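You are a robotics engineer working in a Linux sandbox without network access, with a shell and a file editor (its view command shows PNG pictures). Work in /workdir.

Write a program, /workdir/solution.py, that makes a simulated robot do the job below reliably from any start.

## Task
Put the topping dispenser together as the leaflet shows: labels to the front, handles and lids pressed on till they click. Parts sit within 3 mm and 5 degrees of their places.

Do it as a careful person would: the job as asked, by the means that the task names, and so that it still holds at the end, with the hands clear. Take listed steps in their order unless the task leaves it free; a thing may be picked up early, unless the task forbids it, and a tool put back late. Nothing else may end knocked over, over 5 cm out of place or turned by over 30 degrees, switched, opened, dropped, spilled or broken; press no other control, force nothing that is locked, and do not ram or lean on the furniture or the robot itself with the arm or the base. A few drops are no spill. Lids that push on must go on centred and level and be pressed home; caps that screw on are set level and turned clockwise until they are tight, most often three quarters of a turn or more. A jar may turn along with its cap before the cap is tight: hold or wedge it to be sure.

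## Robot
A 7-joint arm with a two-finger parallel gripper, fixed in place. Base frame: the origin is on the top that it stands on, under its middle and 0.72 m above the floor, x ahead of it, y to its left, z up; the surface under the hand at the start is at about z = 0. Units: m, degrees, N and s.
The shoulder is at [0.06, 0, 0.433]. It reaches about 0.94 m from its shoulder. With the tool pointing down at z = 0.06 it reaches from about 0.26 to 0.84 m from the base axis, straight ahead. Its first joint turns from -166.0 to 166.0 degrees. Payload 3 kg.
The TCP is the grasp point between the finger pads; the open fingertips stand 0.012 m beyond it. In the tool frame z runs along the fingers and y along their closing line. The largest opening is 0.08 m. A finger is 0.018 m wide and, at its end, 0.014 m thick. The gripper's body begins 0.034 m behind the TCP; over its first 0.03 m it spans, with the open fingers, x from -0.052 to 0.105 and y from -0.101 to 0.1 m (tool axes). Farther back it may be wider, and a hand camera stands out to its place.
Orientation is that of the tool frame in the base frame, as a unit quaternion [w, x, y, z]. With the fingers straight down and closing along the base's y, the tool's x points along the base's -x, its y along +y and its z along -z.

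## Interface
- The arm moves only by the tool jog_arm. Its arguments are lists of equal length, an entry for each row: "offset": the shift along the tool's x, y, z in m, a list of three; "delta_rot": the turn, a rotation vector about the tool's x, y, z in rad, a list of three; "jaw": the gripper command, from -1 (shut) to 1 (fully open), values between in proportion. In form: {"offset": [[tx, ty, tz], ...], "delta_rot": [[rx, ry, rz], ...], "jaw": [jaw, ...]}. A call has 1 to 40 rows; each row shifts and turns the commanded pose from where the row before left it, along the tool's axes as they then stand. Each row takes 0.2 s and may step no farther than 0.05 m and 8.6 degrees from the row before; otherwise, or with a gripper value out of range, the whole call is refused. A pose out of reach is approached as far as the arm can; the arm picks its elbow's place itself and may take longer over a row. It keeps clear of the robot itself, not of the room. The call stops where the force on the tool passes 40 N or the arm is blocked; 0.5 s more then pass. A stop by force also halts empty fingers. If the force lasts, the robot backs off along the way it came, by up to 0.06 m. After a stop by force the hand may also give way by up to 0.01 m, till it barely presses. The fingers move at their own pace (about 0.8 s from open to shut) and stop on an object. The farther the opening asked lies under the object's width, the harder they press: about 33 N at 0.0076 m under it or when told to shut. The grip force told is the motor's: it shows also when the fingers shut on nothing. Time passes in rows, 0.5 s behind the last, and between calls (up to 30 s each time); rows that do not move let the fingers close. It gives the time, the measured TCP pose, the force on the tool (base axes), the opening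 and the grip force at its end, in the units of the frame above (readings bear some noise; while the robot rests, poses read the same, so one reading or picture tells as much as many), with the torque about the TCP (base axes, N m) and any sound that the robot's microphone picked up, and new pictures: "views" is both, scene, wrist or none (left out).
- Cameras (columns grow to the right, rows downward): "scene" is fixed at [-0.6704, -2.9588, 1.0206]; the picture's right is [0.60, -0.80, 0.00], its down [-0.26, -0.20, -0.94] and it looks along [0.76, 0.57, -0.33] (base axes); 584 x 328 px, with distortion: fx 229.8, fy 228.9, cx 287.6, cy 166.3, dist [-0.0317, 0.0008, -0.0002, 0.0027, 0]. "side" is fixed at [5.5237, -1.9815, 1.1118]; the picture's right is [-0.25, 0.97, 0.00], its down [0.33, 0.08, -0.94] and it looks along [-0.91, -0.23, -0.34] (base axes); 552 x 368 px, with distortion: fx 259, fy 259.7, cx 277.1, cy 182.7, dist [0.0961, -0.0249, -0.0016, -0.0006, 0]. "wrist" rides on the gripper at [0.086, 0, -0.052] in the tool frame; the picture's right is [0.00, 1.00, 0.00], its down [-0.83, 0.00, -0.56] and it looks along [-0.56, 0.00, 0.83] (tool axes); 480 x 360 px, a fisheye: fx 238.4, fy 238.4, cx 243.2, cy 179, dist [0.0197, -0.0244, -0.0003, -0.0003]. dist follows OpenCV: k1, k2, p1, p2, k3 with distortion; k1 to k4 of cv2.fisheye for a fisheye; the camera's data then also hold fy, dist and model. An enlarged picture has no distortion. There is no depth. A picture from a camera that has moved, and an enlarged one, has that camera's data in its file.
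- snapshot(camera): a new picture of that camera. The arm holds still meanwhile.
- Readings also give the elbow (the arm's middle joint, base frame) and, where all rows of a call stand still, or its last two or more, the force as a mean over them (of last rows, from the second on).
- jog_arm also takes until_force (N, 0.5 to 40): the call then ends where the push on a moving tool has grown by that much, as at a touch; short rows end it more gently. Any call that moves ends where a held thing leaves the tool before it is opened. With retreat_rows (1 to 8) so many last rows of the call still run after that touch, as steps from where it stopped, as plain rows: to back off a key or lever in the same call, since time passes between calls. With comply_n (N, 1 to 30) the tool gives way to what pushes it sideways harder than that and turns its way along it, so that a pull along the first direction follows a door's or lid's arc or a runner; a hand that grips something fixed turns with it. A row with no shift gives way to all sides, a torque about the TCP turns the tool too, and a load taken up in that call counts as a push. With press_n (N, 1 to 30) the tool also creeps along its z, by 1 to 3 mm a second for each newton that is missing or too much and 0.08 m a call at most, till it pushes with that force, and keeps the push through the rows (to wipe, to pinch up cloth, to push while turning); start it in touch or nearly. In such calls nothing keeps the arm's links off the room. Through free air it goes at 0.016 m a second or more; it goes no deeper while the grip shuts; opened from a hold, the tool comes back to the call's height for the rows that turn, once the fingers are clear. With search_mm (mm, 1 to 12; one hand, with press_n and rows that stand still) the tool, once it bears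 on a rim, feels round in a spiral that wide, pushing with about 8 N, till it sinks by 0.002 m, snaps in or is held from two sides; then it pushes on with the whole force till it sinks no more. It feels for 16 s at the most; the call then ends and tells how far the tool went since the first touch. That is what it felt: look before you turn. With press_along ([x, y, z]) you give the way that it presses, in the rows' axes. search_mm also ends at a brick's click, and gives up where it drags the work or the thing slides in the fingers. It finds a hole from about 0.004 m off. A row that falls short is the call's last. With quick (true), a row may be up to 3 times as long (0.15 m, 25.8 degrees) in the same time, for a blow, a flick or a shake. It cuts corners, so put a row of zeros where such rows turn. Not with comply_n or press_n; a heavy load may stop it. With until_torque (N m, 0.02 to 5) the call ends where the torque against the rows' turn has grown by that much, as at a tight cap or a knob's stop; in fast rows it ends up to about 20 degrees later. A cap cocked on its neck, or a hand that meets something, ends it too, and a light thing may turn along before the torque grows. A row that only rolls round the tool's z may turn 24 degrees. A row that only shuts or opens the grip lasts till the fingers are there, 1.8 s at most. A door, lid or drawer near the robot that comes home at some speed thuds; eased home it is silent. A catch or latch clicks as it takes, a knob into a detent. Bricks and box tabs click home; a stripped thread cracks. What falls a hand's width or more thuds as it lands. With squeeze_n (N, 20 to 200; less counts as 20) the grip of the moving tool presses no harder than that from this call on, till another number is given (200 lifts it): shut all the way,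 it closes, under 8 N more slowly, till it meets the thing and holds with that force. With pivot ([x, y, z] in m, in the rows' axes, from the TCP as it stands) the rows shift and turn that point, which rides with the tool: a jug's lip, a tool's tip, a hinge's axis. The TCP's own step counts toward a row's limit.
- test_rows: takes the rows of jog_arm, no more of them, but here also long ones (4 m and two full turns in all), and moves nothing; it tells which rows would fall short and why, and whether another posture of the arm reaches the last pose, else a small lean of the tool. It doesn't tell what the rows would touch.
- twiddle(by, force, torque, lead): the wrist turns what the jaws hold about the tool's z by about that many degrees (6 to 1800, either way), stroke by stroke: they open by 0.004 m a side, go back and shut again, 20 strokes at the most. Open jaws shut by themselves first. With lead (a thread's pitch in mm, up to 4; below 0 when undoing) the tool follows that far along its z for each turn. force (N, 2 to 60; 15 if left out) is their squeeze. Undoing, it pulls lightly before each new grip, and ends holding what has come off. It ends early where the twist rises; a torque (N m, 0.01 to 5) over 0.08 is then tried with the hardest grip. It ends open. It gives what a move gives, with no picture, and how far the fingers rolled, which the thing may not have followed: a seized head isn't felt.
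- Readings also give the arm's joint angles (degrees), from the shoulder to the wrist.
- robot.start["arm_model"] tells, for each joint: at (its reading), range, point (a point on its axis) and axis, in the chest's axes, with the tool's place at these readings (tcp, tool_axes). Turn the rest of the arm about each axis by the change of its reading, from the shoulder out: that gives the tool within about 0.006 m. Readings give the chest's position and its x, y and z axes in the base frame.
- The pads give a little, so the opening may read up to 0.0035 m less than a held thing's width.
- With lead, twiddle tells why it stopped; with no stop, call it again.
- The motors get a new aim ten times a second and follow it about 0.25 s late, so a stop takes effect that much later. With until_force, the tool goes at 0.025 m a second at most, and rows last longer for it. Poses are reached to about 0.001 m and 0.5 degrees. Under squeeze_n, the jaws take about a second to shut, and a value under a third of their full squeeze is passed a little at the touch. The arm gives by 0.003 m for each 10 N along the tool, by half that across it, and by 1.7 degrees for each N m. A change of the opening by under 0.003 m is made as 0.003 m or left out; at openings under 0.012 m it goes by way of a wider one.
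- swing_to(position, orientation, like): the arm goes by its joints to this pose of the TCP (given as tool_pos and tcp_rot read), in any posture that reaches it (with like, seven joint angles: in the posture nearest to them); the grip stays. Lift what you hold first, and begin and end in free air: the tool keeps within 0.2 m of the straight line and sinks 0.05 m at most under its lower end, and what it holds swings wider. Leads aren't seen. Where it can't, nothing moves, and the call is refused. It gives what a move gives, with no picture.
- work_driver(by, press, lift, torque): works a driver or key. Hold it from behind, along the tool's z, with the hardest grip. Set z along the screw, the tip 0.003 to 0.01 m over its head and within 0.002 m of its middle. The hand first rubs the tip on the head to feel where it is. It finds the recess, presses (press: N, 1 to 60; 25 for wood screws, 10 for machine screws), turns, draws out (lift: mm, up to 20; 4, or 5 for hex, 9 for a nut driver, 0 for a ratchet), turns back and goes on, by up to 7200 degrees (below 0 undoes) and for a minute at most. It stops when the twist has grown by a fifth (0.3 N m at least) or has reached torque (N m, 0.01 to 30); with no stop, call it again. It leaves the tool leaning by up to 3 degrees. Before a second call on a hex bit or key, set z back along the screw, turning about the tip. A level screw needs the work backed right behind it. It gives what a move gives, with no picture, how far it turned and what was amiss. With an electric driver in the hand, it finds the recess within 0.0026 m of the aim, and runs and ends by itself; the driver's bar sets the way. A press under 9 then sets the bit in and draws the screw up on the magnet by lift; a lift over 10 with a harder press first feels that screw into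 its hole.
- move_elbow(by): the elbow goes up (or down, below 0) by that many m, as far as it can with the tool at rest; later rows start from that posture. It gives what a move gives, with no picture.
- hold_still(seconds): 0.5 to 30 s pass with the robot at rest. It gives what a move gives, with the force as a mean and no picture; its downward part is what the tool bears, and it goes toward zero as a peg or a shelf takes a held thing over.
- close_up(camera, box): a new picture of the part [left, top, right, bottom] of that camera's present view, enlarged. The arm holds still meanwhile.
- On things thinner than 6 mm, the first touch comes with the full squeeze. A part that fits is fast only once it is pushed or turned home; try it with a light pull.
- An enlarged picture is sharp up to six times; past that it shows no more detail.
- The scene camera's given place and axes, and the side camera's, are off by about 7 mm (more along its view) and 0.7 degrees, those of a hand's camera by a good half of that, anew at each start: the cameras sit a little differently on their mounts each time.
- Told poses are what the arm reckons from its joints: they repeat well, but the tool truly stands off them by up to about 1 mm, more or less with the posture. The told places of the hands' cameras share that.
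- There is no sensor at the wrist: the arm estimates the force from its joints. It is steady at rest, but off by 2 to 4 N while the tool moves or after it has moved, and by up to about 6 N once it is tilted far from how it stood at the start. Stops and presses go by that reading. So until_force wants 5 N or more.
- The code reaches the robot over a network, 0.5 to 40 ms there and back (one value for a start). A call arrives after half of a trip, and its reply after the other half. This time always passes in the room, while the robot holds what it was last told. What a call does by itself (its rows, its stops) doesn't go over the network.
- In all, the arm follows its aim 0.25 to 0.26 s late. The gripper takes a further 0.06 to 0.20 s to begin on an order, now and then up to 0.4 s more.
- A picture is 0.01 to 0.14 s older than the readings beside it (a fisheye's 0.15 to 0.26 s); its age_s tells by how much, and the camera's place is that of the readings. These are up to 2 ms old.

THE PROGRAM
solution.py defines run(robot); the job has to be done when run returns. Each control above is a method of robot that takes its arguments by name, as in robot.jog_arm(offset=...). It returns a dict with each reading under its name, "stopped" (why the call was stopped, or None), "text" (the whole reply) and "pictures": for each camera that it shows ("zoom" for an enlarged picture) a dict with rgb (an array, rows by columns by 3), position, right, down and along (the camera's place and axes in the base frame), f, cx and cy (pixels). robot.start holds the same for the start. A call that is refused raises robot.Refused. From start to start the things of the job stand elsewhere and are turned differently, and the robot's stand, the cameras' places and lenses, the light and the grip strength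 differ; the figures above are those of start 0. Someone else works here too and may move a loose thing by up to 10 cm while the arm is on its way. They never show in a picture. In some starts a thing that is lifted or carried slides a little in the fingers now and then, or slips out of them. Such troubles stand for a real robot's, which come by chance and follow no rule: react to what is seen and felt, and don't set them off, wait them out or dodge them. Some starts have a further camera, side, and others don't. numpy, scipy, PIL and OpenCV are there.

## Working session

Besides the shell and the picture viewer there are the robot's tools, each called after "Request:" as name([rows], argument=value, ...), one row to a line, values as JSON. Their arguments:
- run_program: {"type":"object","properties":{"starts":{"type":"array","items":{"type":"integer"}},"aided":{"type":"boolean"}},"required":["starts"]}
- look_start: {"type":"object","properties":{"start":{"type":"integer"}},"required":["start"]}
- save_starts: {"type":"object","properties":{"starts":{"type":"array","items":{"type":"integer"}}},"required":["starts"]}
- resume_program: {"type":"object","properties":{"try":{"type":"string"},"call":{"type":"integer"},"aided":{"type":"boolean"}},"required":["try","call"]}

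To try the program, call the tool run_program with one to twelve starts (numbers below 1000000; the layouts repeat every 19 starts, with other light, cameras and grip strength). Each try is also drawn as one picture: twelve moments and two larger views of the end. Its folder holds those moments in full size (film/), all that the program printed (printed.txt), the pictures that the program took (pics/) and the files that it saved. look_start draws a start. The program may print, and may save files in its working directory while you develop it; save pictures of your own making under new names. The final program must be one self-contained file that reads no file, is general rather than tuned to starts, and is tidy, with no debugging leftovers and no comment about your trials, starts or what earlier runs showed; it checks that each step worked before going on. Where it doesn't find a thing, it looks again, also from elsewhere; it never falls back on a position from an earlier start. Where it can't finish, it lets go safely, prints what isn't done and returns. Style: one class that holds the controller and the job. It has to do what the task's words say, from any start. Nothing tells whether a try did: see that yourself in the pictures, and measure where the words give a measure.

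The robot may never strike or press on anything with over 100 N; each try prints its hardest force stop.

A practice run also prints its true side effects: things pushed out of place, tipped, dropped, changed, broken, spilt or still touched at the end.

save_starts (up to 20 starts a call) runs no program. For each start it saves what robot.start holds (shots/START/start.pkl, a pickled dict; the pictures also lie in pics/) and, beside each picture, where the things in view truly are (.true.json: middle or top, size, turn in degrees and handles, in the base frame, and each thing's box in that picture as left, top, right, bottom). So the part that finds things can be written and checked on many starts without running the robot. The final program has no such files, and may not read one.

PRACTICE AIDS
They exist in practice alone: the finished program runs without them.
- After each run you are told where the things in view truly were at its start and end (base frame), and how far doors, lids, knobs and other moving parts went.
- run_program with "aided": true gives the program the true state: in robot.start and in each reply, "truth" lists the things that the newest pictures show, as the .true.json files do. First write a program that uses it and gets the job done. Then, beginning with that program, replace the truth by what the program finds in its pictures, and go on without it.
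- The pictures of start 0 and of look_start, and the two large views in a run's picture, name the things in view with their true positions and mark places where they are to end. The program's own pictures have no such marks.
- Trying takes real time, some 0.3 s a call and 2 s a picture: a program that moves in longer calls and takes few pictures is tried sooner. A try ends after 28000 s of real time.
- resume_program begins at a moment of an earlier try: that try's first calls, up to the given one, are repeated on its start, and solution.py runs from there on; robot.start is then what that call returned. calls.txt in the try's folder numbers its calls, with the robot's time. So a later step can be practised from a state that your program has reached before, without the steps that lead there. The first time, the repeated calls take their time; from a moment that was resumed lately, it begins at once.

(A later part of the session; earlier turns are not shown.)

```bash
cd /workdir; cat src/h_look.py
```

```text
    # ---------------------------------------------------------------- looking

    def overview(self):
        """Wide pictures of the whole table from high above, from other places each time."""
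        radius, offset = next(self.rounds)
        bearings = np.array([-65, -25, 15, 55, 95]) + offset
        views = []
        for bearing in bearings[::1 if self.to_polar(self.tool)[1] < 15 else -1]:
            camera = self.from_polar([radius, bearing, 0.56, 0, 0, 0]) @ self.turn("y", 22)
            if self.travel(camera @ self.shift(*-self.LENS[:3, 3])):
                views.append(self.snapshot())
        return views

    def look_round(self, place):
        """Wide pictures of a place on the table from three sides."""
        bearing = self.to_polar(self.shift(*place) @ self.DOWN)[1]
        return [self.snapshot() for twist in (-70, 30, 130) if self.face(place, bearing + twist)]

    def showing(self, views, point, screens=()):
        return [view for view in views if not self.hidden(view, point[None], [*screens, *self.hand(view)])[0]]

    def middle(self, thing):
        return self.apply(thing.pose, self.shapes[thing.kind].middle)

    def outline(self, thing, margin):
        """Points round a thing, for an enlarged picture of it."""
        corners = self.apply(thing.pose, self.shapes[thing.kind].corners)
        return np.vstack([corners + margin * way for way in (*np.eye(3)[:2], *-np.eye(3)[:2])])

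    def search_large(self, kind, views, heights, turns, span, count):
        """Fits of the stand or a leaflet at the places that are most like it, the best first."""
        shape, fits = self.shapes[kind], []
        for pose in self.sweep(shape, heights, views, count):
            seen = self.showing(views, self.apply(pose, shape.middle))
            if seen:
                fits.append(self.match(shape, [pose @ self.turn("z", turn) for turn in turns], seen, span, 0.004, tries=2))
        self.log(kind, [(pose[:2, 3], agree) for pose, agree in fits])  #D
        return sorted(fits, key=lambda entry: -entry[1])

    def survey(self):
        """Finds whatever isn't known: the stand, the leaflets that stand about, and the loose parts."""
        if not self.stand_known:
            views = self.find_stand()
            self.find_leaflets(views, 0.7)
            self.find_parts(views, upright=True)
        if self.lost_at is not None:
            views = self.look_round(self.lost_at)
            for part in self.loose():
                if np.linalg.norm(self.middle(part) - self.lost_at) < 0.2 and self.gone(part, views):
                    self.forget(part)
            self.lost_at, self.searches = None, len(self.ROUNDS)
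            self.find_parts(views, upright=False)
        while self.searches and any(self.missing(kind) for kind in self.PARTS):
            self.log("missing", [(kind, self.missing(kind)) for kind in self.PARTS if self.missing(kind)])  #D
            self.searches -= 1
            self.find_parts(self.overview(), upright=False)

    def gone(self, part, views):
        """Whether the wide pictures show that the part no longer lies where it did."""
        screens = self.screens(part)
        seen = self.showing(views, self.middle(part), screens)
        if seen: self.log("still", part.kind, len(seen), self.fit(self.shapes[part.kind], part.pose, seen, (1, 1, 0, 0, 0, 2), screens, (2, 1.5))[1])  #D
        return bool(seen) and self.fit(self.shapes[part.kind], part.pose, seen, (1, 1, 0, 0, 0, 2), screens, (2, 1.5))[1] < 0.4

    def find_stand(self):
        """Looks for the stand from high above and makes sure of it from close by. Returns the wide pictures."""
        views = [self.snapshot()]
        for _ in self.ROUNDS:
            views += self.overview()
            for pose, agree in self.search_large("stand", views, [0.1045], (0, 180), 0.028, 3)[:2]:
                if agree > 0.3:
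                    self.move_dispenser(self.stand, pose)
                    self.find_leaflets(views, 0.35)
                    self.stand_known = self.calibrate(views)
                if self.stand_known:
                    return views
        raise RuntimeError("the stand isn't to be seen")

    def move_dispenser(self, member, pose):
        """Moves the model of the stand and all that is fitted to it, so that the member has the pose."""
        moved = pose @ np.linalg.inv(member.pose)
        for thing in self.things:
            if thing is self.stand or thing.slot is not None:
                thing.pose = moved @ thing.pose

    def find_leaflets(self, views, least):
        """Takes the best fit of a leaflet, and all others that are good enough, as obstacles."""
        self.things = [thing for thing in self.things if thing.kind != "leaflet"]
        for pose, agree in self.search_large("leaflet", views, [0, 0.265], (-2, 0, 2), 0.06, 4):
            leaflet = self.thing("leaflet", None, pose)
            if agree > (least if self.things[-1].kind == "leaflet" else 0.35) and not self.overlaps(leaflet, 0.03):
                self.things.append(leaflet)
                self.log("leaflet", agree, self.truth(leaflet))  #D

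    def calibrate(self, wide):
        """Fits the stand, and the camera's place on the hand, to pictures from all sides. False if it isn't there."""
        stand, shape, before, views = self.stand, self.shapes["stand"], self.mount, []
        top = self.apply(stand.pose, np.array([0, 0, 0.1]))
        bearing = self.to_polar(stand.pose @ self.DOWN)[1]
        for twist in (-80, 0, 80, 170):
            if self.face(top, bearing + twist, skip=[stand, *self.assembled()]):
                views.append(self.close_up(self.outline(stand, 0.02)))
        spread, mount = (10, 10, 0, 0, 0, 5), (8, 8, 8, 1, 1, 1)
        pose, agree = self.fit(shape, stand.pose, views, spread, self.screens(stand),
                               (20, 14, 10, 8, 5, 3, 2, 1.5, 1.5, 1.5), mount_spread=mount)
        self.log("calibrate", len(views), agree, self.between(np.eye(4), self.mount) * 1000)  #D
        if agree < 0.6:
            self.mount = before
            return False
        pose, agree = self.fit(shape, pose, views + wide, spread, self.screens(stand),
                               (3, 3, 2, 2, 1.5, 1.5, 1.5), mount_spread=mount)
        self.move_dispenser(stand, pose)
        self.log("calibrate", agree, self.between(np.eye(4), self.mount) * 1000, self.truth(stand))  #D
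        self.table += list(self.apply(pose, shape.corners)[:, :2])
        self.read_strips(views + wide)
        return True

    def read_strips(self, views):
        """Reads from the coloured strips on the stand which hopper goes on which side."""
        votes = 0.0
        for view, (x, sign) in itertools.product(views, ((-50, 1), (50, -1))):
            strip = self.apply(self.stand.pose, self.block(x + np.arange(-25, 26, 5), [-40], (87, 93, 99)) * MM)
            first, second = (self.likeness(view, colour) for colour in self.colours)
            seen = ~self.hidden(view, strip, self.screens())
            votes += sign * (seen * self.sample(first - second, self.project(view, strip[None]))).sum()
        self.log("strips", votes)  #D
        if votes < 0:
            self.colours = self.colours[::-1]

    def lying(self, kind, upright):
        """The ways in which a part may lie on the table."""
        rests = np.array(self.PARTS[kind].rests, float)
        if upright:
            rests = rests[1:2] if kind == "handle" else rests[:1]
        return [self.upright(up) for up in rests]

    def match_part(self, kind, place, rests, views, screens, span, fine):
        """The best fit of a part that lies in one of the rests near the place."""
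        shape, fits = self.shapes[kind], []
        for rest in rests:
            on_end = abs(rest[2, 1 if kind == "handle" else 2]) > 0.9 and kind != "wheel"
            period = 180 if not on_end else 1 if kind == "handle" else 90
            spread = (5, 5, 0.3 * fine, 0, 0, 8 * (period > 1))
            poses = [self.lay(kind, self.turn("z", yaw) @ rest, place) for yaw in range(0, period, 6 if fine else 15)]
            pose, agree = self.match(shape, poses, views, span, 0.002 if fine else 0.003, screens, spread, tries=2 + fine)
            fits.append((agree, pose, spread))
            if period == 180 or kind == "chute":
                bulk = self.shift(*self.boxes(kind, [pose])[0][0, 0])
                other = bulk @ self.turn("z", period) @ np.linalg.solve(bulk, pose)
                fits.append((*self.match(shape, [other], views, 0.008, 0.002, screens, spread)[::-1], spread))
        fits = sorted(fits, key=lambda entry: -entry[0])[:1 + fine]
        return max((self.shake(shape, pose, agree, views, spread, screens, count=8 * fine) for agree, pose, spread in fits),
                   key=lambda entry: entry[1])

    def overlaps(self, part, depth=12 * MM):
        """Whether the part would lie inside something else."""
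        boxes = self.boxes(part.kind, [part.pose])
        depths = [-self.separation(boxes, thing)[0] for thing in self.others(part)]
        return max(depths[1:]) > depth or depths[0] > 0.03 and part.kind != "leaflet"

    def missing(self, kind):
        """The colours of those parts of the kind that aren't known."""
        colours = list(self.PARTS[kind].colours)
        for thing in self.things:
            if thing.kind == kind:
                colours.remove(thing.colour)
        return colours

    def find_parts(self, views, upright):
        """Looks in the wide pictures for the parts that aren't known, and makes sure of each from close by."""
        for kind in ("hopper", "wheel", "chute", "lid", "handle") if views else ():
            height, radius = np.array(self.PARTS[kind].patch) * MM
            rests = self.lying(kind, upright)
            for colour in sorted(set(self.missing(kind))):
                screens, guesses = self.screens(), []
                for place, _ in self.spots(colour, height, radius, views, screens, 25 if colour == "white" else 10):
                    seen = self.showing(views, place, screens)
                    if seen and not self.overlaps(self.thing("handle", None, self.shift(*place))):
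                        pose, agree = self.match_part(kind, place[:2], rests, seen, screens, 0.015, False)
                        tint = np.mean([self.tint(view, self.shapes[kind], pose, colour) for view in seen])
                        guesses.append((agree * tint, self.thing(kind, colour, pose)))
                for score, part in sorted(guesses, key=lambda entry: -entry[0])[:5]:
                    if score > 0.15 and colour in self.missing(kind) and not self.overlaps(part, 0.02):
                        if self.study(part, rests):
                            self.things.append(part)
                            self.table.append(self.middle(part)[:2])
                        self.log("found" if self.things[-1] is part else "not found", kind, colour, score, self.middle(part), self.truth(part))  #D

    def forget(self, part):
        """Takes the part off the map, to be looked for again."""
        self.things = [thing for thing in self.things if thing is not part]
        self.lost_at = np.r_[self.middle(part)[:2], 0.02]

    def study(self, part, rests):
        """Measures a loose part from close by, and from a second side if in doubt. False if it isn't there."""
        shape, screens, views, yaw = self.shapes[part.kind], self.screens(part), [], None
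        for least in (0.62, 0.45):
            if self.face(self.middle(part), yaw, skip=[part]):
                views.append(self.close_up(self.outline(part, 0.025)))
            if not views:
                break
            part.pose, agree = self.match_part(part.kind, self.middle(part)[:2], rests, views, screens, 0.02, True)
            if len(views) > 1:
                pose, better = self.shake(shape, part.pose, agree, views, (5, 5, 5, 10, 10, 10), screens)
                self.log("leaning", agree, better, self.delta(part.pose, pose))  #D
                if better > agree + 0.1:
                    part.pose, agree, part.leaning = pose, better - 0.05, True
            tint = np.mean([self.tint(view, shape, part.pose, part.colour) for view in views])
            self.log("study", part.kind, agree, tint); self.show("study", views[-1], [(part.kind, part.pose)])  #D
            if agree < 0.28 or tint < 0.4:
                break
            if agree > least:
                self.read_sides(part, views[-1])
                return not self.overlaps(part)
            yaw = self.to_polar(self.tool)[[1, 3]].sum() + 120
        return False

    def read_sides(self, part, view):
        """Looks for the label's print on those sides of a hopper that the view shows."""
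        band = self.block(np.linspace(-18, 18, 61), [-28.2], np.arange(48, 75, 1.5)) * MM
        for angle in list(part.fronts):
            side = part.pose @ self.turn("z", angle)
            points = self.apply(side, band)
            ray = self.eye(view) - points.mean(0)
            facing = -side[:3, 1] @ ray / np.linalg.norm(ray)
            hidden = self.hidden(view, points, [*self.screens(part), *self.hand(view)])
            if len(part.fronts) > 1 and facing > 0.1 and not hidden.any():
                tones = self.sample(self.tones(view), self.project(view, points).reshape(61, -1, 2)).mean(2)
                self.log("side", angle, facing, np.median(np.abs(tones[3:] - tones[:-3]), 0).max())  #D
                if np.median(np.abs(tones[3:] - tones[:-3]), 0).max() > 0.06:
                    part.fronts = [angle]
                elif facing > 0.2:
                    part.fronts.remove(angle)
        if len(part.fronts) == 1:
            part.pose, part.fronts = part.pose @ self.turn("z", part.fronts[0]), [0]

    def find_label(self, hopper):
        """Looks at the hopper's sides in turn. False if too many of them can't be seen where it stands."""
        for angle in list(hopper.fronts):
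            label = hopper.pose @ self.turn("z", angle) @ self.shift(0, -0.028, 0.06)
            if len(hopper.fronts) > 1 and angle in hopper.fronts:
                if self.face(label[:3, 3], tilt=-5, skip=[hopper], normal=-label[:3, 1]):
                    self.read_sides(hopper, self.look_again(hopper))
        self.log("label", hopper.fronts, self.truth(hopper))  #D
        return len(hopper.fronts) == 1

    def refit(self, thing, pose, view, span, spread, turns=(0,), axes=None, ways=(0, 1), shakes=6):
        """Fits a thing that should be close to the pose; turns are about the axis that is across the ways."""
        axes = np.eye(4) if axes is None else axes
        frame = self.shift(*self.apply(pose, self.shapes[thing.kind].middle))
        frame[:3, :3] = axes[:3, :3]
        poses = [frame @ self.turn("xyz"[3 - sum(ways)], turn) @ np.linalg.solve(frame, pose) for turn in turns]
        return self.match(self.shapes[thing.kind], poses, [view], span, max(span / 10, 0.5 * MM), self.screens(thing),
                          spread, axes, axes[:3, list(ways)].T, 2, shakes)

    def measure_grip(self, view):
        """Measures how the held part sits in the fingers. False if the picture doesn't tell."""
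        part, shape, expected = self.held, self.shapes[self.held.kind], self.tool @ self.grip
        screens = self.screens(part)
        free, seen = (self.edges(view, shape, expected, [*some, *self.hand(view)])[2].sum() for some in ([], screens))
        if seen < 0.6 * free:
            self.log("grip hidden", seen / free)  #D
            return False
        axis = self.PARTS[part.kind].twins[0]
        along, across = expected[:3, "xyz".index(axis)], self.tool[:3, 1]
        pivot = self.tool.copy()
        pivot[:3, :3] = Rotation.from_matrix(np.column_stack([np.cross(across, along), across, along])).as_matrix()
        spins = {"lid": range(-12, 13, 3), "wheel": range(-30, 30, 6)}.get(part.kind, (0,))
        spread = (3, 1.5, 3, 0.5, 4, {"lid": 4, "wheel": 8, "handle": 0}.get(part.kind, 0.2))
        poses = [pivot @ self.turn("y", pitch) @ np.linalg.solve(pivot, expected) @ self.turn(axis, spin)
                 for pitch in range(-20, 21, 4) for spin in spins]
        pose, agree = self.fit(shape, expected, [view], spread, screens, (4, 3, 2, 1.5, 1.5), pivot)
        slid, better = self.match(shape, poses, [view], 0.018, 1.8 * MM, screens, spread, pivot, pivot[:3, [0, 2]].T, 8, 16)
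        self.log("grip", part.kind, agree, self.delta(expected, pose, self.tool), better, self.delta(expected, slid, self.tool), self.truth(part, pose))  #D
        if better > agree + 0.04:
            pose, agree = slid, better
        if agree > 0.4:
            self.grip = np.linalg.solve(self.tool, pose)
        self.last_agree = agree  #D
        return agree > 0.4

    def measure_mate(self, mate, view, turning):
        """Measures where the dispenser stands by one of its parts; with turning, also how it is turned."""
        expected = self.shift(z=-self.stand.pose[2, 3]) @ mate.pose
        pose, agree = self.fit(self.shapes[mate.kind], expected, [view], (1, 1, 0.7, 0, 0, turning), self.screens(mate),
                               (5, 3, 2, 1.5, 1.5))
        moved, better = self.refit(mate, expected, view, 0.005, (3, 3, 1, 0, 0, 2 * turning))
        self.log("mate", mate.kind, agree, self.delta(mate.pose, pose, self.stand.pose), better, self.delta(mate.pose, moved, self.stand.pose), self.truth(mate, pose))  #D
        if better > agree + 0.08:
            pose, agree = moved, better
        if agree < 0.4:
            self.stand_known = False
            raise RuntimeError("the dispenser isn't where it stood")
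        self.move_dispenser(mate, pose)

    def sits(self, part):
        """Whether the part is seen in its place, from where the hand is or else from a better view."""
        turns = range(0, 60, 10) if part.kind == "wheel" else (0,)
        for again in (False, True):
            if again and not self.face(self.middle(part), skip=[part, self.mate(part.kind, part.slot)]):
                break
            view = self.close_up(self.outline(part, 0.015))
            pose, agree = self.refit(part, part.pose, view, 0.004, (2, 2, 2, 1, len(turns), 2), turns, part.pose, (0, 2), 4)
            self.log("seated", part.kind, agree, self.delta(part.pose, pose, self.stand.pose), self.truth(part, rel=True)); self.show("seated", view, [(part.kind, pose)])  #D
            if agree > 0.35:
                return True
        return False

    def look_again(self, part):
        """Measures a loose part from where the hand is, and returns the view."""
        view = self.close_up(self.outline(part, 0.015))
        turning = part.kind != "handle" or self.ready(part)
        spread = (5, 5, 2, 3, 3, 8) if part.leaning else (5, 5, 0.5, 0, 0, 8 * turning)
        pose, agree = self.refit(part, part.pose, view, 0.012, spread, range(-12, 13, 4) if turning else (0,))
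        self.log("look", part.kind, agree, self.delta(part.pose, pose), self.truth(part, pose)); self.show("take", view, [(part.kind, pose)])  #D
        if agree < 0.4:
            self.forget(part)
            raise RuntimeError("it isn't where it lay")
        part.pose = pose if part.leaning else self.lay(part.kind, pose, self.apply(pose, self.shapes[part.kind].middle)[:2])
        return view
```

```bash
cd /workdir; cat src/i_grasp.py
```

```text
    # --------------------------------------------------------------- planning

    def fitted(self, kind, slot):
        """The part of that kind in the slot, or None."""
        return next((thing for thing in self.things if thing.kind == kind and thing.slot == slot), None)

    def assembled(self):
        return [thing for thing in self.things if thing.slot is not None]

    def loose(self, kind=None):
        return [thing for thing in self.things
                if thing.kind in self.PARTS and thing.slot is None and kind in (None, thing.kind)]

    def mate(self, kind, slot):
        return self.stand if kind == "chute" else self.fitted(self.PARTS[kind].onto, slot)

    def goal(self, kind, slot, like=None):
        """Where the part belongs; of its like turns, the one nearest to the given pose."""
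        pose = self.mate(kind, slot).pose @ self.shift(*np.array(self.PARTS[kind].place) * MM)
        if kind == "chute":
            pose = pose @ self.shift(0.1 * slot - 0.05)
        return pose if like is None else self.twin(kind, pose, like)

    def twin(self, kind, pose, like):
        axis, step = self.PARTS[kind].twins
        return max((pose @ self.turn(axis, angle) for angle in range(0, 360, step)),
                   key=lambda other: np.sum(other[:3, :3] * like[:3, :3]))

    def grasps(self, part, tilts, aside=False):
        """Ways to take a part where it lies; with aside, also those that only serve to move it."""
        x, y, z = np.eye(3)
        ring = [self.turn("z" if part.kind == "lid" else "y", angle)[:3, 0] for angle in range(0, 180, 15)]
        holds = {
            "chute": [((0, 0, 70), (x, y), 56, 0)],
            "wheel": [((0, -36.5, 0.5), ring[::4], 8, 0), ((0, -39.5, 5), ring[:1], 8, 15)],
            "handle": [((0, -3, 0), ring, 32, 0), ((0, -7, 0), ring[:1], 32, 5), ((0, -7, 5), ring[:1], 32, 12)],
            "hopper": [((0, 0, 80), (x, y), 56, 0)],
            "lid": [((0, 0, 25.5), ring, 18, 0)],
        }[part.kind]
        if aside:
            holds += {"chute": [((0, 0, 22), (x, y), 44, 20)], "wheel": [((0, 7, 0), (x,), 40, 5), ((0, 40, 0), (x,), 8, 15)],
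                      "handle": [], "hopper": [((0, 0, 22), (x, y), 56, 20)], "lid": [((0, 0, 8), (x, y), 56, 20)]}[part.kind]
        found = []
        for point, ways, width, cost in holds:
            for way, side, tilt in itertools.product(ways, (1, -1), tilts):
                way = side * part.pose[:3, :3] @ way
                if abs(way[2]) < (0.13 if ways is ring else 0.52):
                    opening, lean = min(80, width + 22) * MM, np.radians(abs(tilt))
                    tip = (12 * np.cos(lean) + 9 * np.sin(lean)) * MM
                    place = self.apply(part.pose, np.array(point) * MM)
                    place[2] = max(place[2] + (tip - 12 * MM) * (part.kind == "lid"),
                                   tip + 2.5 * MM + abs(way[2]) * (opening / 2 + 0.015))
                    tool = (self.shift(*place) @ self.turn("z", np.degrees(np.arctan2(-way[0], way[1])))
                            @ self.turn("x", np.degrees(np.arcsin(way[2]))) @ self.tool_pose((0, 0, 0), 0, tilt))
                    grip = np.linalg.solve(tool, part.pose)
                    end_on = part.kind == "wheel" and grip[0, 3] < -0.01
                    found.append(SimpleNamespace(grip=grip, width=width * MM, tilt=tilt, opening=opening,
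                                                 cost=cost + abs(tilt) / 2 + 35 * end_on))
        body = self.hand_at([np.linalg.inv(grasp.grip) for grasp in found] + [np.eye(4)], 0, 6)
        clear = self.separation(body, self.thing(part.kind, None, np.eye(4))) > 2 * MM
        return [grasp for grasp, good in zip(found, clear) if good]

    def strain(self, part, tools, opening, backs=((0, 0, 0), (0, 0, 0.04), (0, 0, 0.08))):
        """How awkward each tool pose and the way to it are: infinite where they can't be, more where
        the like has failed before, and BLOCKED more for each loose part that is in the way."""
        tools, things = np.array(tools), self.others(part)
        movable = np.array([thing.kind in self.PARTS and thing.slot is None for thing in things])
        gaps, room = np.ones((len(tools), len(things))), np.full(len(tools), 90.0)
        gaps[:, 0] = self.lowest(self.hand_at(tools, 0, 6))
        for back in [*backs, None]:
            usable = (gaps[:, ~movable].min(1) > 2 * MM) & (room > 3)
            if back is not None and usable.any():
                nearer, less = self.clearance(self.shift(*back) @ tools[usable], opening, things)
                gaps[usable], room[usable] = np.minimum(gaps[usable], nearer), np.minimum(room[usable], less)
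        blocks = movable & (gaps < 4 * MM)
        costs = 60 * np.exp(-np.where(blocks, 1, gaps).min(1).clip(0) / (6 * MM)) + 2 * np.maximum(0, 22 - room)
        for failed in self.failed:
            alike = np.einsum("nij,ij->n", tools[:, :3, :3], failed[:3, :3]) > 1 + 2 * np.cos(np.radians(18))
            costs += 50 * alike * (np.linalg.norm(tools[:, :3, 3] - failed[:3, 3], axis=1) < 0.03)
        return np.where(usable, costs + self.BLOCKED * blocks.sum(1), np.inf)

    def in_the_way(self, part, grasp):
        tool, things = part.pose @ np.linalg.inv(grasp.grip), [thing for thing in self.loose() if thing is not part]
        gaps = self.clearance([self.shift(z=up) @ tool for up in (0, 0.04, 0.08)], grasp.opening, things)[0]
        return [thing for thing, gap in zip(things, gaps.T) if gap.min() < 4 * MM]

    def best_grasps(self, part, grasps, count):
        """The easiest of the grasps, with the strain of the pick added to their cost."""
        for opening in {grasp.opening for grasp in grasps}:
            group = [grasp for grasp in grasps if grasp.opening == opening]
            tools = [part.pose @ np.linalg.inv(grasp.grip) for grasp in group]
            for grasp, cost in zip(group, self.strain(part, tools, opening)):
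                grasp.cost += cost
        return sorted((grasp for grasp in grasps if np.isfinite(grasp.cost)), key=lambda grasp: grasp.cost)[:count]

    def ready(self, part):
        """Whether the part lies on the table the same way up as it is to be fitted."""
        return abs(part.pose[2, 1]) < 0.3 if part.kind in ("wheel", "handle") else part.pose[2, 2] > 0.9

    def plan_fit(self, part, slot):
        """The best way to take the part from where it lies to its slot, or None."""
        spec, goal = self.PARTS[part.kind], self.goal(part.kind, slot)
        grasps = self.best_grasps(part, self.grasps(part, range(-30, 41, 10)), 100) if self.ready(part) else []
        if not grasps:
            return None
        axis, step = spec.twins
        angles = range(0, 360, step) if axis == "z" else (0, -15, 15, -30, 30)
        options = list(itertools.product(grasps, angles))
        tools = [goal @ self.turn(axis, angle) @ np.linalg.inv(grasp.grip) for grasp, angle in options]
        out = -goal[:3, :3] @ spec.way * (spec.depth + self.STANDOFF) * MM
        costs = self.strain(part, tools, grasps[0].width + 0.01, [(0, 0, 0), out, (0, 0, 0.05), out + (0, 0, 0.025)])
        costs += [grasp.cost + abs(angle) / 3 * (axis == "y") for grasp, angle in options]
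        best = costs.argmin()
        if np.isfinite(costs[best]):
            return SimpleNamespace(part=part, grasp=options[best][0], tool=tools[best], slot=slot, cost=costs[best])
        return None

    def free_spots(self, part, count=8):
        """The most open places among those between which the parts lay, and the room round them."""
        cells = self.level(0)[::4, ::4].reshape(-1, 3)
        reach = np.linalg.norm(cells[:, :2] - self.shoulder[:2], axis=1)
        cells = cells[(self.inside(cells) > 0) & (reach > 0.24) & (reach < 0.66)]
        posts = self.placed_boxes(np.array([[self.shift(*cell[:2], 0.03)] for cell in cells]), [MM, MM, 0.03])
        room = np.min([0.05 + self.inside(cells), *(self.separation(posts, thing) for thing in self.others(part))], 0)
        spots = []
        for index in np.argsort(-room):
            if room[index] > 0.05 and all(np.linalg.norm(cells[index] - spot) > 0.05 for spot, _ in spots):
                spots.append((cells[index], room[index]))
        return spots[:count]

    def plan_move(self, part, slot=None, keep_clear=None):
        """The best way to set the part down elsewhere, turned toward the way up that it needs, or None.

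        With slot, it is to be easy to fit from there; with keep_clear, out of the way of that plan.
        """
        pairs = [] if self.ready(part) else self.rightings(part)
        if not pairs or pairs[0][0].cost > self.BLOCKED:
            plain = self.best_grasps(part, self.grasps(part, range(-20, 41, 10), True), 6)
            pairs = [(grasp, grasp.tilt) for grasp in plain if not pairs or grasp.cost < self.BLOCKED] or pairs
        options = [SimpleNamespace(part=part, grasp=grasp, tool=self.set_down(part, grasp, tilt, spot[:2], yaw), slot=None,
                                   cost=grasp.cost + 400 * max(0, 0.14 - room) + 60 * np.linalg.norm(spot - part.pose[:3, 3]))
                   for (grasp, tilt), (spot, room), yaw in itertools.product(pairs, self.free_spots(part), range(0, 360, 30))]
        if not options:
            return None
        costs = self.strain(part, [option.tool for option in options], max(grasp.opening for grasp, _ in pairs))
        if keep_clear is not None:
            hand = self.hand_at([keep_clear.part.pose @ np.linalg.inv(keep_clear.grasp.grip)], 0.08)
            for index in np.flatnonzero(np.isfinite(costs)):
                placed = self.thing(part.kind, None, options[index].tool @ options[index].grasp.grip)
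                costs[index] += self.BLOCKED * (self.separation(hand, placed)[0] < 0.015)
        for option, cost in zip(options, costs):
            option.cost += cost if cost < self.BLOCKED else np.inf
        options = sorted((option for option in options if np.isfinite(option.cost)), key=lambda option: option.cost)
        if slot is None or not options:
            return options[0] if options else None
        home, tried = part.pose, []
        for option in options:
            part.pose = self.rested(part.kind, option.tool @ option.grasp.grip)
            if len(tried) < 8 and all(self.gap(part.pose, pose)[1] > 40 or self.gap(part.pose, pose)[0] > 0.1 for _, pose in tried):
                then = self.plan_fit(part, slot) if self.ready(part) else option
                option.cost += then.cost if then else 10 * self.BLOCKED
                tried.append((option, part.pose))
                if then and then.cost < 70:
                    break
        part.pose = home
        return min((option for option, _ in tried), key=lambda option: option.cost)

    def rightings(self, part):
        """The easiest grasps, each with the tilt of the tool that turns the part toward the way up that it needs."""
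        quarter = 72 if part.kind == "handle" else 90
        pairs = [(grasp, grasp.tilt + way * quarter) for way in (-1, 1)
                 for grasp in self.best_grasps(part, self.grasps(part, -way * np.array([25, 36, 47, 58]), True), 24)]
        pairs = [pair for pair in pairs if self.righted(part, self.tool_pose((0, 0, 0), 0, pair[1]) @ pair[0].grip)
                 and self.lowest(self.hand_at([self.set_down(part, *pair, (0, 0), 0)], 0, 6))[0] > 2 * MM]
        return sorted(pairs, key=lambda pair: pair[0].cost)[:4]

    def righted(self, part, pose):
        """Whether the part, let go at the pose, is nearer to the way up that it needs."""
        pose = self.rested(part.kind, pose)
        return abs(pose[2, 1]) < 0.3 if part.kind == "handle" else pose[2, 2] > part.pose[2, 2] + 0.3

    def set_down(self, part, grasp, tilt, place, yaw):
        """The tool pose at which the held part touches the table at the place."""
        tool, shape = self.tool_pose((0, 0, 0), yaw, tilt), self.shapes[part.kind]
        middle, corners = (self.apply(tool @ grasp.grip, points) for points in (shape.middle, shape.corners))
        return self.shift(*(place - middle[:2]), -corners[:, 2].min()) @ tool

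    def rested(self, kind, pose):
        """The pose in which a part comes to lie on the table when it is let go at the pose."""
        ups = np.array(self.PARTS[kind].rests, float)
        if kind in ("wheel", "handle"):
            pose = max((pose @ self.turn("y", angle) for angle in range(0, 360, 60 if kind == "wheel" else 5)),
                       key=lambda other: other[2, 2])
        else:
            ups = np.vstack([self.apply(self.turn("z", angle), ups) for angle in range(0, 360, 90)])
        up = max(ups @ pose[:3, :3].T, key=lambda way: way[2])
        return self.lay(kind, self.upright(up) @ pose, self.apply(pose, self.shapes[kind].middle)[:2])

    def upright(self, up):
        """The least turn that makes the direction point up."""
        axis = np.cross(up, (0, 0, 1)) + (1e-9, 0, 0)
        return self.screw(np.r_[0, 0, 0, axis / np.linalg.norm(axis) * np.arctan2(np.hypot(*up[:2]), up[2])])

    def lay(self, kind, pose, place):
        """The pose shifted so that the part lies on the table with its middle over the place."""
        shape = self.shapes[kind]
        return self.shift(*(place - self.apply(pose, shape.middle)[:2]), -self.apply(pose, shape.corners)[:, 2].min()) @ pose

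    def cramped(self):
        """The loose parts that will be much harder to take once the steps up to theirs are done."""
        def ease(part):
            grasps = self.best_grasps(part, self.grasps(part, range(-20, 41, 10), True), 1)
            return grasps[0].cost % self.BLOCKED if grasps else np.inf

        real, parts = self.things, self.loose()
        now, later = [ease(part) for part in parts], {}
        self.things = list(real)
        for kind in self.PARTS:
            self.things += [self.thing(kind, None, self.goal(kind, slot), slot) for slot in (0, 1)]
            later.update({index: ease(part) for index, part in enumerate(parts) if part.kind == kind})
        self.things = real
        self.log("cramped", [(part.kind, now[index], later[index]) for index, part in enumerate(parts) if later[index] > 15])  #D
        return [part for index, part in enumerate(parts) if later[index] > now[index] + 40]

    def plan(self, kind, slot):
        """The next move toward getting a part into the slot."""
        parts = [part for part in self.loose(kind) if kind != "hopper" or part.colour == self.colours[slot]]
        if not parts:
            raise RuntimeError(f"no {kind} is to be seen")
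        plans = [self.plan_fit(part, slot) for part in parts
                 if self.ready(part) and (kind != "hopper" or self.find_label(part))]
        if min((plan.cost for plan in plans if plan), default=np.inf) > 0.8 * self.BLOCKED:
            plans += [self.plan_move(part, slot) for part in parts]
        plan = min(filter(None, plans), key=lambda plan: plan.cost + 40 * (plan.slot is None), default=None)
        if not self.assembled():
            plan = next(filter(None, map(self.plan_move, self.cramped())), plan)
        for _ in range(3):
            blockers = self.in_the_way(plan.part, plan.grasp) if plan else []
            if blockers:
                plan = self.plan_move(blockers[0], keep_clear=plan)
        if plan is None:
            for part in parts:
                self.forget(part)
            raise RuntimeError(f"there is no way to take a {kind} and fit it")
        return plan
```

```bash
cd /workdir; cat src/j_act.py
```

```text
    # --------------------------------------------------------------- handling

    def feel(self, goal, force=8, step=0.004):
        """Goes straight toward the goal until something resists. False if something did."""
        free = self.jog(self.line(self.tool, goal, step), rest=2, until_force=force)
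        if self.held and not self.holding():
            raise RuntimeError(f"the {self.held.kind} slipped out of the fingers")
        return free

    def holding(self):
        return self.held is not None and self.reading["grip_width"] > self.width - 4 * MM

    def take(self, part, grasp):
        """Takes hold of a loose part and lifts it."""
        self.set_jaw(grasp.opening)
        self.go(self.shift(z=0.08) @ part.pose @ np.linalg.inv(grasp.grip))
        self.look_again(part)
        tool = part.pose @ np.linalg.inv(grasp.grip)
        if not (self.settle(self.shift(z=0.08) @ tool, 2 * MM) and self.feel(tool, step=0.005)
                and self.settle(tool, 0.6 * MM)):
            raise RuntimeError(f"the hand can't get down to the {part.kind}")
        self.look_again(part)
        distance, angle = self.gap(part.pose, tool @ grasp.grip)
        if distance > 5 * MM or angle > 10:
            raise RuntimeError(f"the {part.kind} has moved")
        self.set_jaw(0)
        self.log("width", self.reading["grip_width"], self.force)  #D
        if abs(self.reading["grip_width"] - grasp.width + 0.7 * MM) > 3.5 * MM:
            self.set_jaw(grasp.opening)
            self.forget(part)
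            raise RuntimeError(f"the fingers missed the {part.kind}")
        self.held, self.grip, self.width, self.taken_at = part, grasp.grip, grasp.width, tool
        self.move(self.line(self.tool, self.shift(z=0.02) @ tool, 0.006))

    def let_go(self, opening, rest=0):
        """Opens the fingers and lifts the hand off the part."""
        self.held = None
        self.set_jaw(opening)
        self.move([self.tool] * rest + self.line(self.tool, self.shift(z=0.06) @ self.tool, 0.01), rest=3)

    def held_outline(self):
        return self.outline(self.thing(self.held.kind, None, self.tool @ self.grip), 0.008)

    def put_down(self, tool):
        """Sets the held part on the table, with the hand at about that pose."""
        part = self.held
        self.go(self.shift(z=0.03) @ tool)
        view = self.close_up(self.held_outline())
        self.measure_grip(view)
        self.show("put", view, [(part.kind, self.tool @ self.grip)])  #D
        if part.kind not in ("wheel", "handle") and self.ready(part):
            tool = self.rested(part.kind, tool @ self.grip) @ np.linalg.inv(self.grip)
        tool = self.shift(z=-self.apply(tool @ self.grip, self.shapes[part.kind].corners)[:, 2].min()) @ tool
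        self.settle(self.shift(z=0.02) @ tool, MM)
        self.feel(self.shift(z=-MM) @ tool, 6, 0.003)
        self.log("put", part.kind, self.delta(tool, self.tool), self.force)  #D
        part.pose, part.leaning = self.rested(part.kind, self.tool @ self.grip), False
        self.let_go(self.width + 0.008, 3)

    def way(self):
        """The direction in which the held part goes home."""
        return self.stand.pose[:3, :3] @ self.PARTS[self.held.kind].way

    def before(self, tool, back):
        """The tool's pose with the held part drawn out of its place and that many mm farther."""
        return self.shift(*-self.way() * (self.PARTS[self.held.kind].depth + back) * MM) @ tool

    def short(self, tool):
        return (tool[:3, 3] - self.tool[:3, 3]) @ self.way()

    def align(self, slot, like, back):
        """Brings the held part before its place, by a picture that shows both.

        Returns the tool's pose with the part home.
        """
        part = self.held
        mate = self.mate("wheel" if part.kind == "handle" else part.kind, slot)
        target = self.thing(part.kind, None, self.goal(part.kind, slot))
        beside = self.outline(mate, 0.005) if part.kind == "handle" else self.outline(target, 0.02)
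        view = self.close_up(np.vstack([self.held_outline(), beside]))
        self.measure_grip(view)
        self.show("align", view, [(part.kind, self.tool @ self.grip), (mate.kind, mate.pose)])  #D
        self.measure_mate(mate, view, part.kind != "handle")
        tool = self.goal(part.kind, slot, like @ self.grip) @ np.linalg.inv(self.grip)
        if self.gap(tool, like)[1] > 5 and np.isinf(self.strain(part, [tool], self.width + 0.01, [(0, 0, 0)])[0]):
            raise RuntimeError(f"the {part.kind} has slid too far in the fingers")
        if not self.settle(self.before(tool, back)):
            raise RuntimeError("the arm can't get there")
        return tool

    def push_in(self, tool):
        """Lowers the held part into its place. False if it didn't get there."""
        self.feel(self.shift(*self.way() * 4 * MM) @ tool, 8, 0.002)
        self.log("push", self.short(tool) * 1000, self.delta(tool, self.tool, self.stand.pose), self.force, self.truth(self.held, self.tool @ self.grip, True))  #D
        return self.short(tool) < min(0.45 * self.PARTS[self.held.kind].depth, 6) * MM

    def press(self, limit, count):
        """Presses on step by step, up to the limit (N), until there is a click. False if none came."""
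        for _ in range(count):
            if "snap" in self.heard or -self.force @ self.way() > limit:
                break
            stopped = not self.jog([self.shift(*self.way() * 1.5 * MM) @ self.tool], rest=3)
            self.log("press", self.force)  #D
            if stopped:
                break
        return "snap" in self.heard

    def push_handle(self, tool):
        """Presses the held handle onto its shaft, which slides back by its play, and draws that forward again."""
        home = self.shift(*self.way() * self.PLAY) @ tool
        self.feel(self.shift(*self.way() * 2 * MM) @ home, 7, 0.002)
        self.log("push", self.short(home) * 1000, self.delta(home, self.tool, self.stand.pose), self.force, self.heard, self.truth(self.held, self.tool @ self.grip, True))  #D
        clicked = "snap" in self.heard or self.short(home) < 5 * MM and self.press(11, 3)
        if clicked:
            self.settle(tool)
        return clicked

    def push_lid(self, tool):
        """Presses the held lid onto its hopper; if it sticks half way in, it is let fall level first."""
        self.push_in(tool)
        if 2.5 * MM < self.short(tool) < 5 * MM:
            self.set_jaw(self.width + 0.005)
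            self.set_jaw(0)
        clicked = self.short(tool) < 5 * MM and self.press(45, 18)
        self.jog([self.shift(z=self.GIVE * max(0, self.force[2])) @ self.tool], rest=3)
        return clicked

    def seat(self, plan):
        """Fits the held part into its slot and lets go of it."""
        part = self.held
        push = {"handle": self.push_handle, "lid": self.push_lid}.get(part.kind, self.push_in)
        self.go(self.before(plan.tool, self.STANDOFF))
        self.align(plan.slot, plan.tool, 5)
        for _ in range(4):
            tool = self.align(plan.slot, plan.tool, 2)
            self.heard = ""
            if push(tool):
                break
            self.move(self.line(self.tool, self.before(tool, 8), 0.004), rest=3)
        else:
            raise RuntimeError(f"the {part.kind} doesn't go in")
        part.slot = plan.slot
        part.pose = self.goal(part.kind, plan.slot)
        self.let_go(self.width + 0.01)
        if not self.sits(part):
            self.forget(part)
            raise RuntimeError(f"the {part.kind} hasn't stayed in its place")

    # -------------------------------------------------------------------- job

    def recover(self, tried=None):
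        """Frees the hand after a step toward the tried pose has failed; a part that it holds goes back."""
        self.jog([], rest=4)
        if self.held and not self.holding():
            self.log("DROPPED", self.held.kind, (self.tool @ self.grip)[:3, 3], self.truth(self.held, self.tool @ self.grip))  #D
            self.held.pose = self.tool @ self.grip
            self.forget(self.held)
            self.held = None
        elif tried is not None:
            self.failed.append(tried)
        self.jog(self.line(self.tool, self.shift(z=0.06) @ self.tool, 0.01), rest=2)
        if self.held:
            self.put_down(self.taken_at)

    def install(self, kind, slot):
        """Gets a part of the kind into the slot, clearing the way for it and trying again as needed."""
        trouble, tried = None, None
        if self.missing(kind):
            self.searches = len(self.ROUNDS)
        for _ in range(14):
            try:
                if trouble:
                    self.recover(tried)
                trouble, tried = None, None
                if self.fitted(kind, slot):
                    return
                self.survey()
                plan = self.plan(kind, slot)
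                self.log("PLAN", kind, slot, plan.part.kind, "fit" if plan.slot is not None else "move", plan.grasp.tilt, plan.cost, self.to_polar(plan.tool))  #D
                tried = plan.part.pose @ np.linalg.inv(plan.grasp.grip)
                self.take(plan.part, plan.grasp)
                tried = plan.tool
                if plan.slot is None:
                    self.put_down(plan.tool)
                else:
                    self.seat(plan)
            except RuntimeError as error:
                self.log("ERROR", kind, slot, error)  #D
                trouble = error
        if not self.fitted(kind, slot):
            raise trouble or RuntimeError(f"no {kind} could be brought into place")

    def withdraw(self):
        """Lets go of what is still held, on the table, and lifts the hand clear."""
        for _ in range(3):
            try:
                self.recover()
                break
            except RuntimeError:
                continue
        if self.held:
            self.feel(self.shift(z=-self.tool[2, 3]) @ self.tool, 6)
            self.let_go(self.width + 0.01)
        self.jog(self.line(self.tool, self.shift(z=max(0, 0.4 - self.tool[2, 3])) @ self.tool), rest=2)

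    def run(self):
        try:
            self.survey()
            slots = sorted((0, 1), key=lambda slot: self.to_polar(self.goal("chute", slot) @ self.DOWN)[0])
            for kind, slot in itertools.product(self.PARTS, slots):
                self.install(kind, slot)
        except RuntimeError as error:
            print("Stopped:", error)
        self.withdraw()
        undone = [f"{self.SIDES[slot]} {kind}" for kind in self.PARTS for slot in (0, 1) if not self.fitted(kind, slot)]
        print("Not fitted: " + ", ".join(undone) if undone else "The dispenser is put together.")


def run(robot):
    DispenserJob(robot).run()
```

```bash
cd /workdir; cat dev/dbg.py | head -80; cat dev/rp.py; cat dev/t31.py; cat dev/sub.py; cat dev/lg.sh
```

```text
import time as _time, pickle as _pickle
_KIND={'dispenser stand':'stand','chute':'chute','paddle wheel':'wheel','green hopper':'hopper','orange hopper':'hopper','dispenser handle':'handle','hopper lid':'lid','leaflet':'leaflet'}
_T0=_time.time(); _LOG=open('log.txt','w'); _N=[0]; _TR=[[]]
def _fmt(x):
    if isinstance(x,(float,np.floating)): return '%.3g'%x if abs(x)<1 else '%.2f'%x
    if isinstance(x,np.ndarray): return '['+' '.join(_fmt(float(round(v,3))) for v in x.ravel())+']'
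    if isinstance(x,(list,tuple)): return '('+' '.join(_fmt(v) for v in x)+')'
    if isinstance(x,dict): return '{'+' '.join('%s:%s'%(k,_fmt(v)) for k,v in x.items())+'}'
    return str(x)
def _log(self,*a):
    _LOG.write('%4.0f %4.0f '%(_time.time()-_T0,self.reading.get('clock',0))+' '.join(_fmt(x) for x in a)+'\n'); _LOG.flush()
def _delta(self,a,b,axes=None):
    R=np.eye(3) if axes is None else axes[:3,:3]
    return np.r_[(b[:3,3]-a[:3,3])@R*1000,Rotation.from_matrix(b[:3,:3]@a[:3,:3].T).as_rotvec(degrees=True)@R].round(1)
def _truth(self,thing,pose=None,rel=False):
    pose=thing.pose if pose is None else pose
    c=self.apply(pose,self.shapes[thing.kind].middle)
    ts=[t for t in _TR[0] if _KIND.get(t['name'])==thing.kind]
    if not ts: return 'T-'
    t=min(ts,key=lambda t:np.linalg.norm(t['centre']-c)); yaw=np.degrees(np.arctan2(pose[1,0],pose[0,0]))
    per={'chute':180,'lid':90,'handle':180}.get(thing.kind,360)
    out='T'+_fmt(((c-t['centre'])*1000).round(1))+' y%.1f t%s'%((yaw-t['yaw']+per/2)%per-per/2,t['tilt'])
    st=[u for u in _TR[0] if u['name']=='dispenser stand']
    if rel and st: out+=' rel'+_fmt(((np.array(t['centre'])-[*st[0]['centre'][:2],0])@self.turn('z',st[0]['yaw'])[:3,:3]*1000).round(1))+' %d'%((t['yaw']-st[0]['yaw']+180)%360-180)
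    return out
def _show(self,name,v,items):
    _N[0]+=1; sc=1.5
    im=cv2.resize((255*(v.rgb/255.)**0.6).astype('uint8'),None,fx=sc,fy=sc,interpolation=cv2.INTER_CUBIC)
    for kind,pose in items:
        shape=self.shapes[kind]
        idx,n,w=self.edges(v,shape,pose,[*[(self.shapes[k],p) for k,p in items if p is not pose],*self.hand(v)])
        if not len(idx): continue
        p=self.project(v,self.apply(pose,shape.points[idx])); m,c=self.find_edges(v,p,n,2)
        for q,mm,cc in zip(p,m,c):
            col=(0,255,0) if abs(mm)<0.8 and cc>0.3 else (255,255,0) if abs(mm)<1.5 and cc>0.3 else (255,0,255)
            cv2.circle(im,tuple(int(round(x*8)) for x in (q+0.5)*sc-0.5),10,col,-1,cv2.LINE_AA,3)
    cv2.imwrite('d%03d_%s_%s.jpg'%(_N[0],name,items[0][0]),im[::-1,::-1,::-1])
    keep={k:x for k,x in vars(v).items() if k not in('tones','hand')}
    _pickle.dump(dict(view=keep,items=items,mount=self.mount,grip=self.grip,things=[(t.kind,t.colour,t.pose,t.slot,t is self.held) for t in self.things],truth=_TR[0]),open('d%03d.pkl'%_N[0],'wb'))
    self.log('   pic',_N[0])
class _Spy:
    def __init__(s,r): s.r=r; s.start=r.start; s.Refused=r.Refused; _pickle.dump(r.start,open('start.pkl','wb'))
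    def __getattr__(s,n):
        f=getattr(s.r,n)
        def call(**k):
            out=f(**k)
            if out.get('truth'): _TR[0]=out['truth']
            return out
        return call
DispenserJob.log=_log; DispenserJob.delta=_delta; DispenserJob.truth=_truth; DispenserJob.show=_show
def run(robot):
    try: DispenserJob(_Spy(robot)).run()
    except Exception:
        import traceback; traceback.print_exc(); _LOG.write(traceback.format_exc()); _LOG.flush()
from off import *
import json,pickle
def rdir(r): return glob.glob('/workdir/runs/%s_start%s'%tuple(r.split('_')))[0]
def rjob(r): return Job(SimpleNamespace(start=pickle.load(open(rdir(r)+'/start.pkl','rb'))))
def rviews(j,r,cam='wrist'):
    out=[]
    for f in sorted(glob.glob(rdir(r)+'/pics/*_%s.json'%cam)):
        p=json.load(open(f)); p['rgb']=cv2.imread(f[:-4]+'png')[:,:,::-1].copy()
        v=j.read_picture(p); v.tool=v.told@np.linalg.inv(j.LENS); v.opening=0.08; v.name=f.split('/')[-1]; out.append(v)
    return out
def rstate(r,n):
    j=rjob(r); d=pickle.load(open(rdir(r)+'/d%03d.pkl'%n,'rb')); j.mount=d['mount']; j.grip=d['grip']; j.things=[]
    for k,c,P,slot,held in d['things']:
        t=j.thing(k,c,P); t.slot=slot; j.things.append(t)
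        if held: j.held=t
        if k=='stand': j.stand=t
    v=SimpleNamespace(**d['view']); j.tool=v.tool; j.reading=dict(j.reading,grip_width=v.opening)
    return j,v,d
from t10 import *
for s in ([int(a) for a in sys.argv[1:]] or D):
    j=world(s); j.things=[t for t in j.things if t.pose[2,3]>-0.5]; out=[]; t0=time.time(); tc=[]
    j.robot.test_rows=lambda **k:{'text':''}
    j.table+=[j.middle(t)[:2] for t in j.loose()]+list(j.apply(j.stand.pose,j.shapes['stand'].corners)[:,:2])
    for k in j.PARTS:
        order=sorted((0,1),key=lambda sl:j.to_polar(j.stand.pose@j.shift(0.1*sl-0.05)@j.DOWN)[0])
        for slot in order:
            for n in range(6):
                keep=list(j.things)
                try: p=j.plan(k,slot)
                except RuntimeError as e:
                    j.things=keep; out.append('FAIL '+k); part=j.loose(k)[0]; part.pose=j.goal(k,slot); part.slot=slot; break
                j.held,j.grip,j.width=p.part,p.grasp.grip,p.grasp.width
                j.tool=j.shift(z=0.02)@p.part.pose@np.linalg.inv(j.grip)
                goal=j.shift(z=0.03)@p.tool if p.slot is None else j.before(p.tool,j.STANDOFF)
                t1=time.time(); w=j.low_way(goal); tc.append(time.time()-t1)
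                if w is None: c='NONE(%s)'%('noroute' if j.high_way(goal) is None else 'high')
                else:
                    low=j.lowest(j.boxes(p.part.kind,np.array(w)@j.grip))*100; c='%d:%.0f/%.0f'%(len(w),np.median(low),low.max())
                    rm=j.postures(w)[1]
                    if rm.min()<0: c+='!%d'%(rm<0).sum()
                j.held=None
                if p.cost>60: c+=' c%.0f'%p.cost
                if p.slot is None:
                    p.part.pose=j.rested(p.part.kind,p.tool@p.grasp.grip); out.append('mv-%s %s'%(p.part.kind[:2],c))
                else:
                    p.part.pose=j.goal(k,slot); p.part.slot=slot; out.append('%s %s'%(k[:2].upper(),c)); break
            else:
                out.append('LOOP '+k); part=j.loose(k)[0]; part.pose=j.goal(k,slot); part.slot=slot
    print(s,' | '.join(out),'%.0fs %.1f'%(time.time()-t0,max(tc)),flush=True)
def sub(f,a,b,n=1):
    f='/workdir/src/'+f+('' if f.endswith('.py') else '.py')
    s=open(f).read(); assert a in s,(f,a); open(f,'w').write(s.replace(a,b,n))

import re
def rep(f,name,new):
    p='/workdir/src/'+f+'.py'; s=open(p).read()
    m=re.search(r'(    @\w+\n)?    def %s\(.*?(?=\n\n    (?:@|def |# -)|\n\n\ndef |\Z)'%name,s,re.S); assert m,name
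    tail='\n' if m.end()==len(s) else ''
    open(p,'w').write(s[:m.start()]+new.strip('\n')+tail+s[m.end():])
#!/bin/bash
# lg.sh run [pattern] : short view of the logs
for d in /workdir/runs/$1_start${3:-*}; do echo "== $d"; grep -v " pic \|None stopped in row" $d/log.txt | grep -E "${2:-ERROR|push|press|ROUTE|astray|REFUSED|swing off|Trace|Error|missing|\*}" | cut -c6-${W:-190}; done
```

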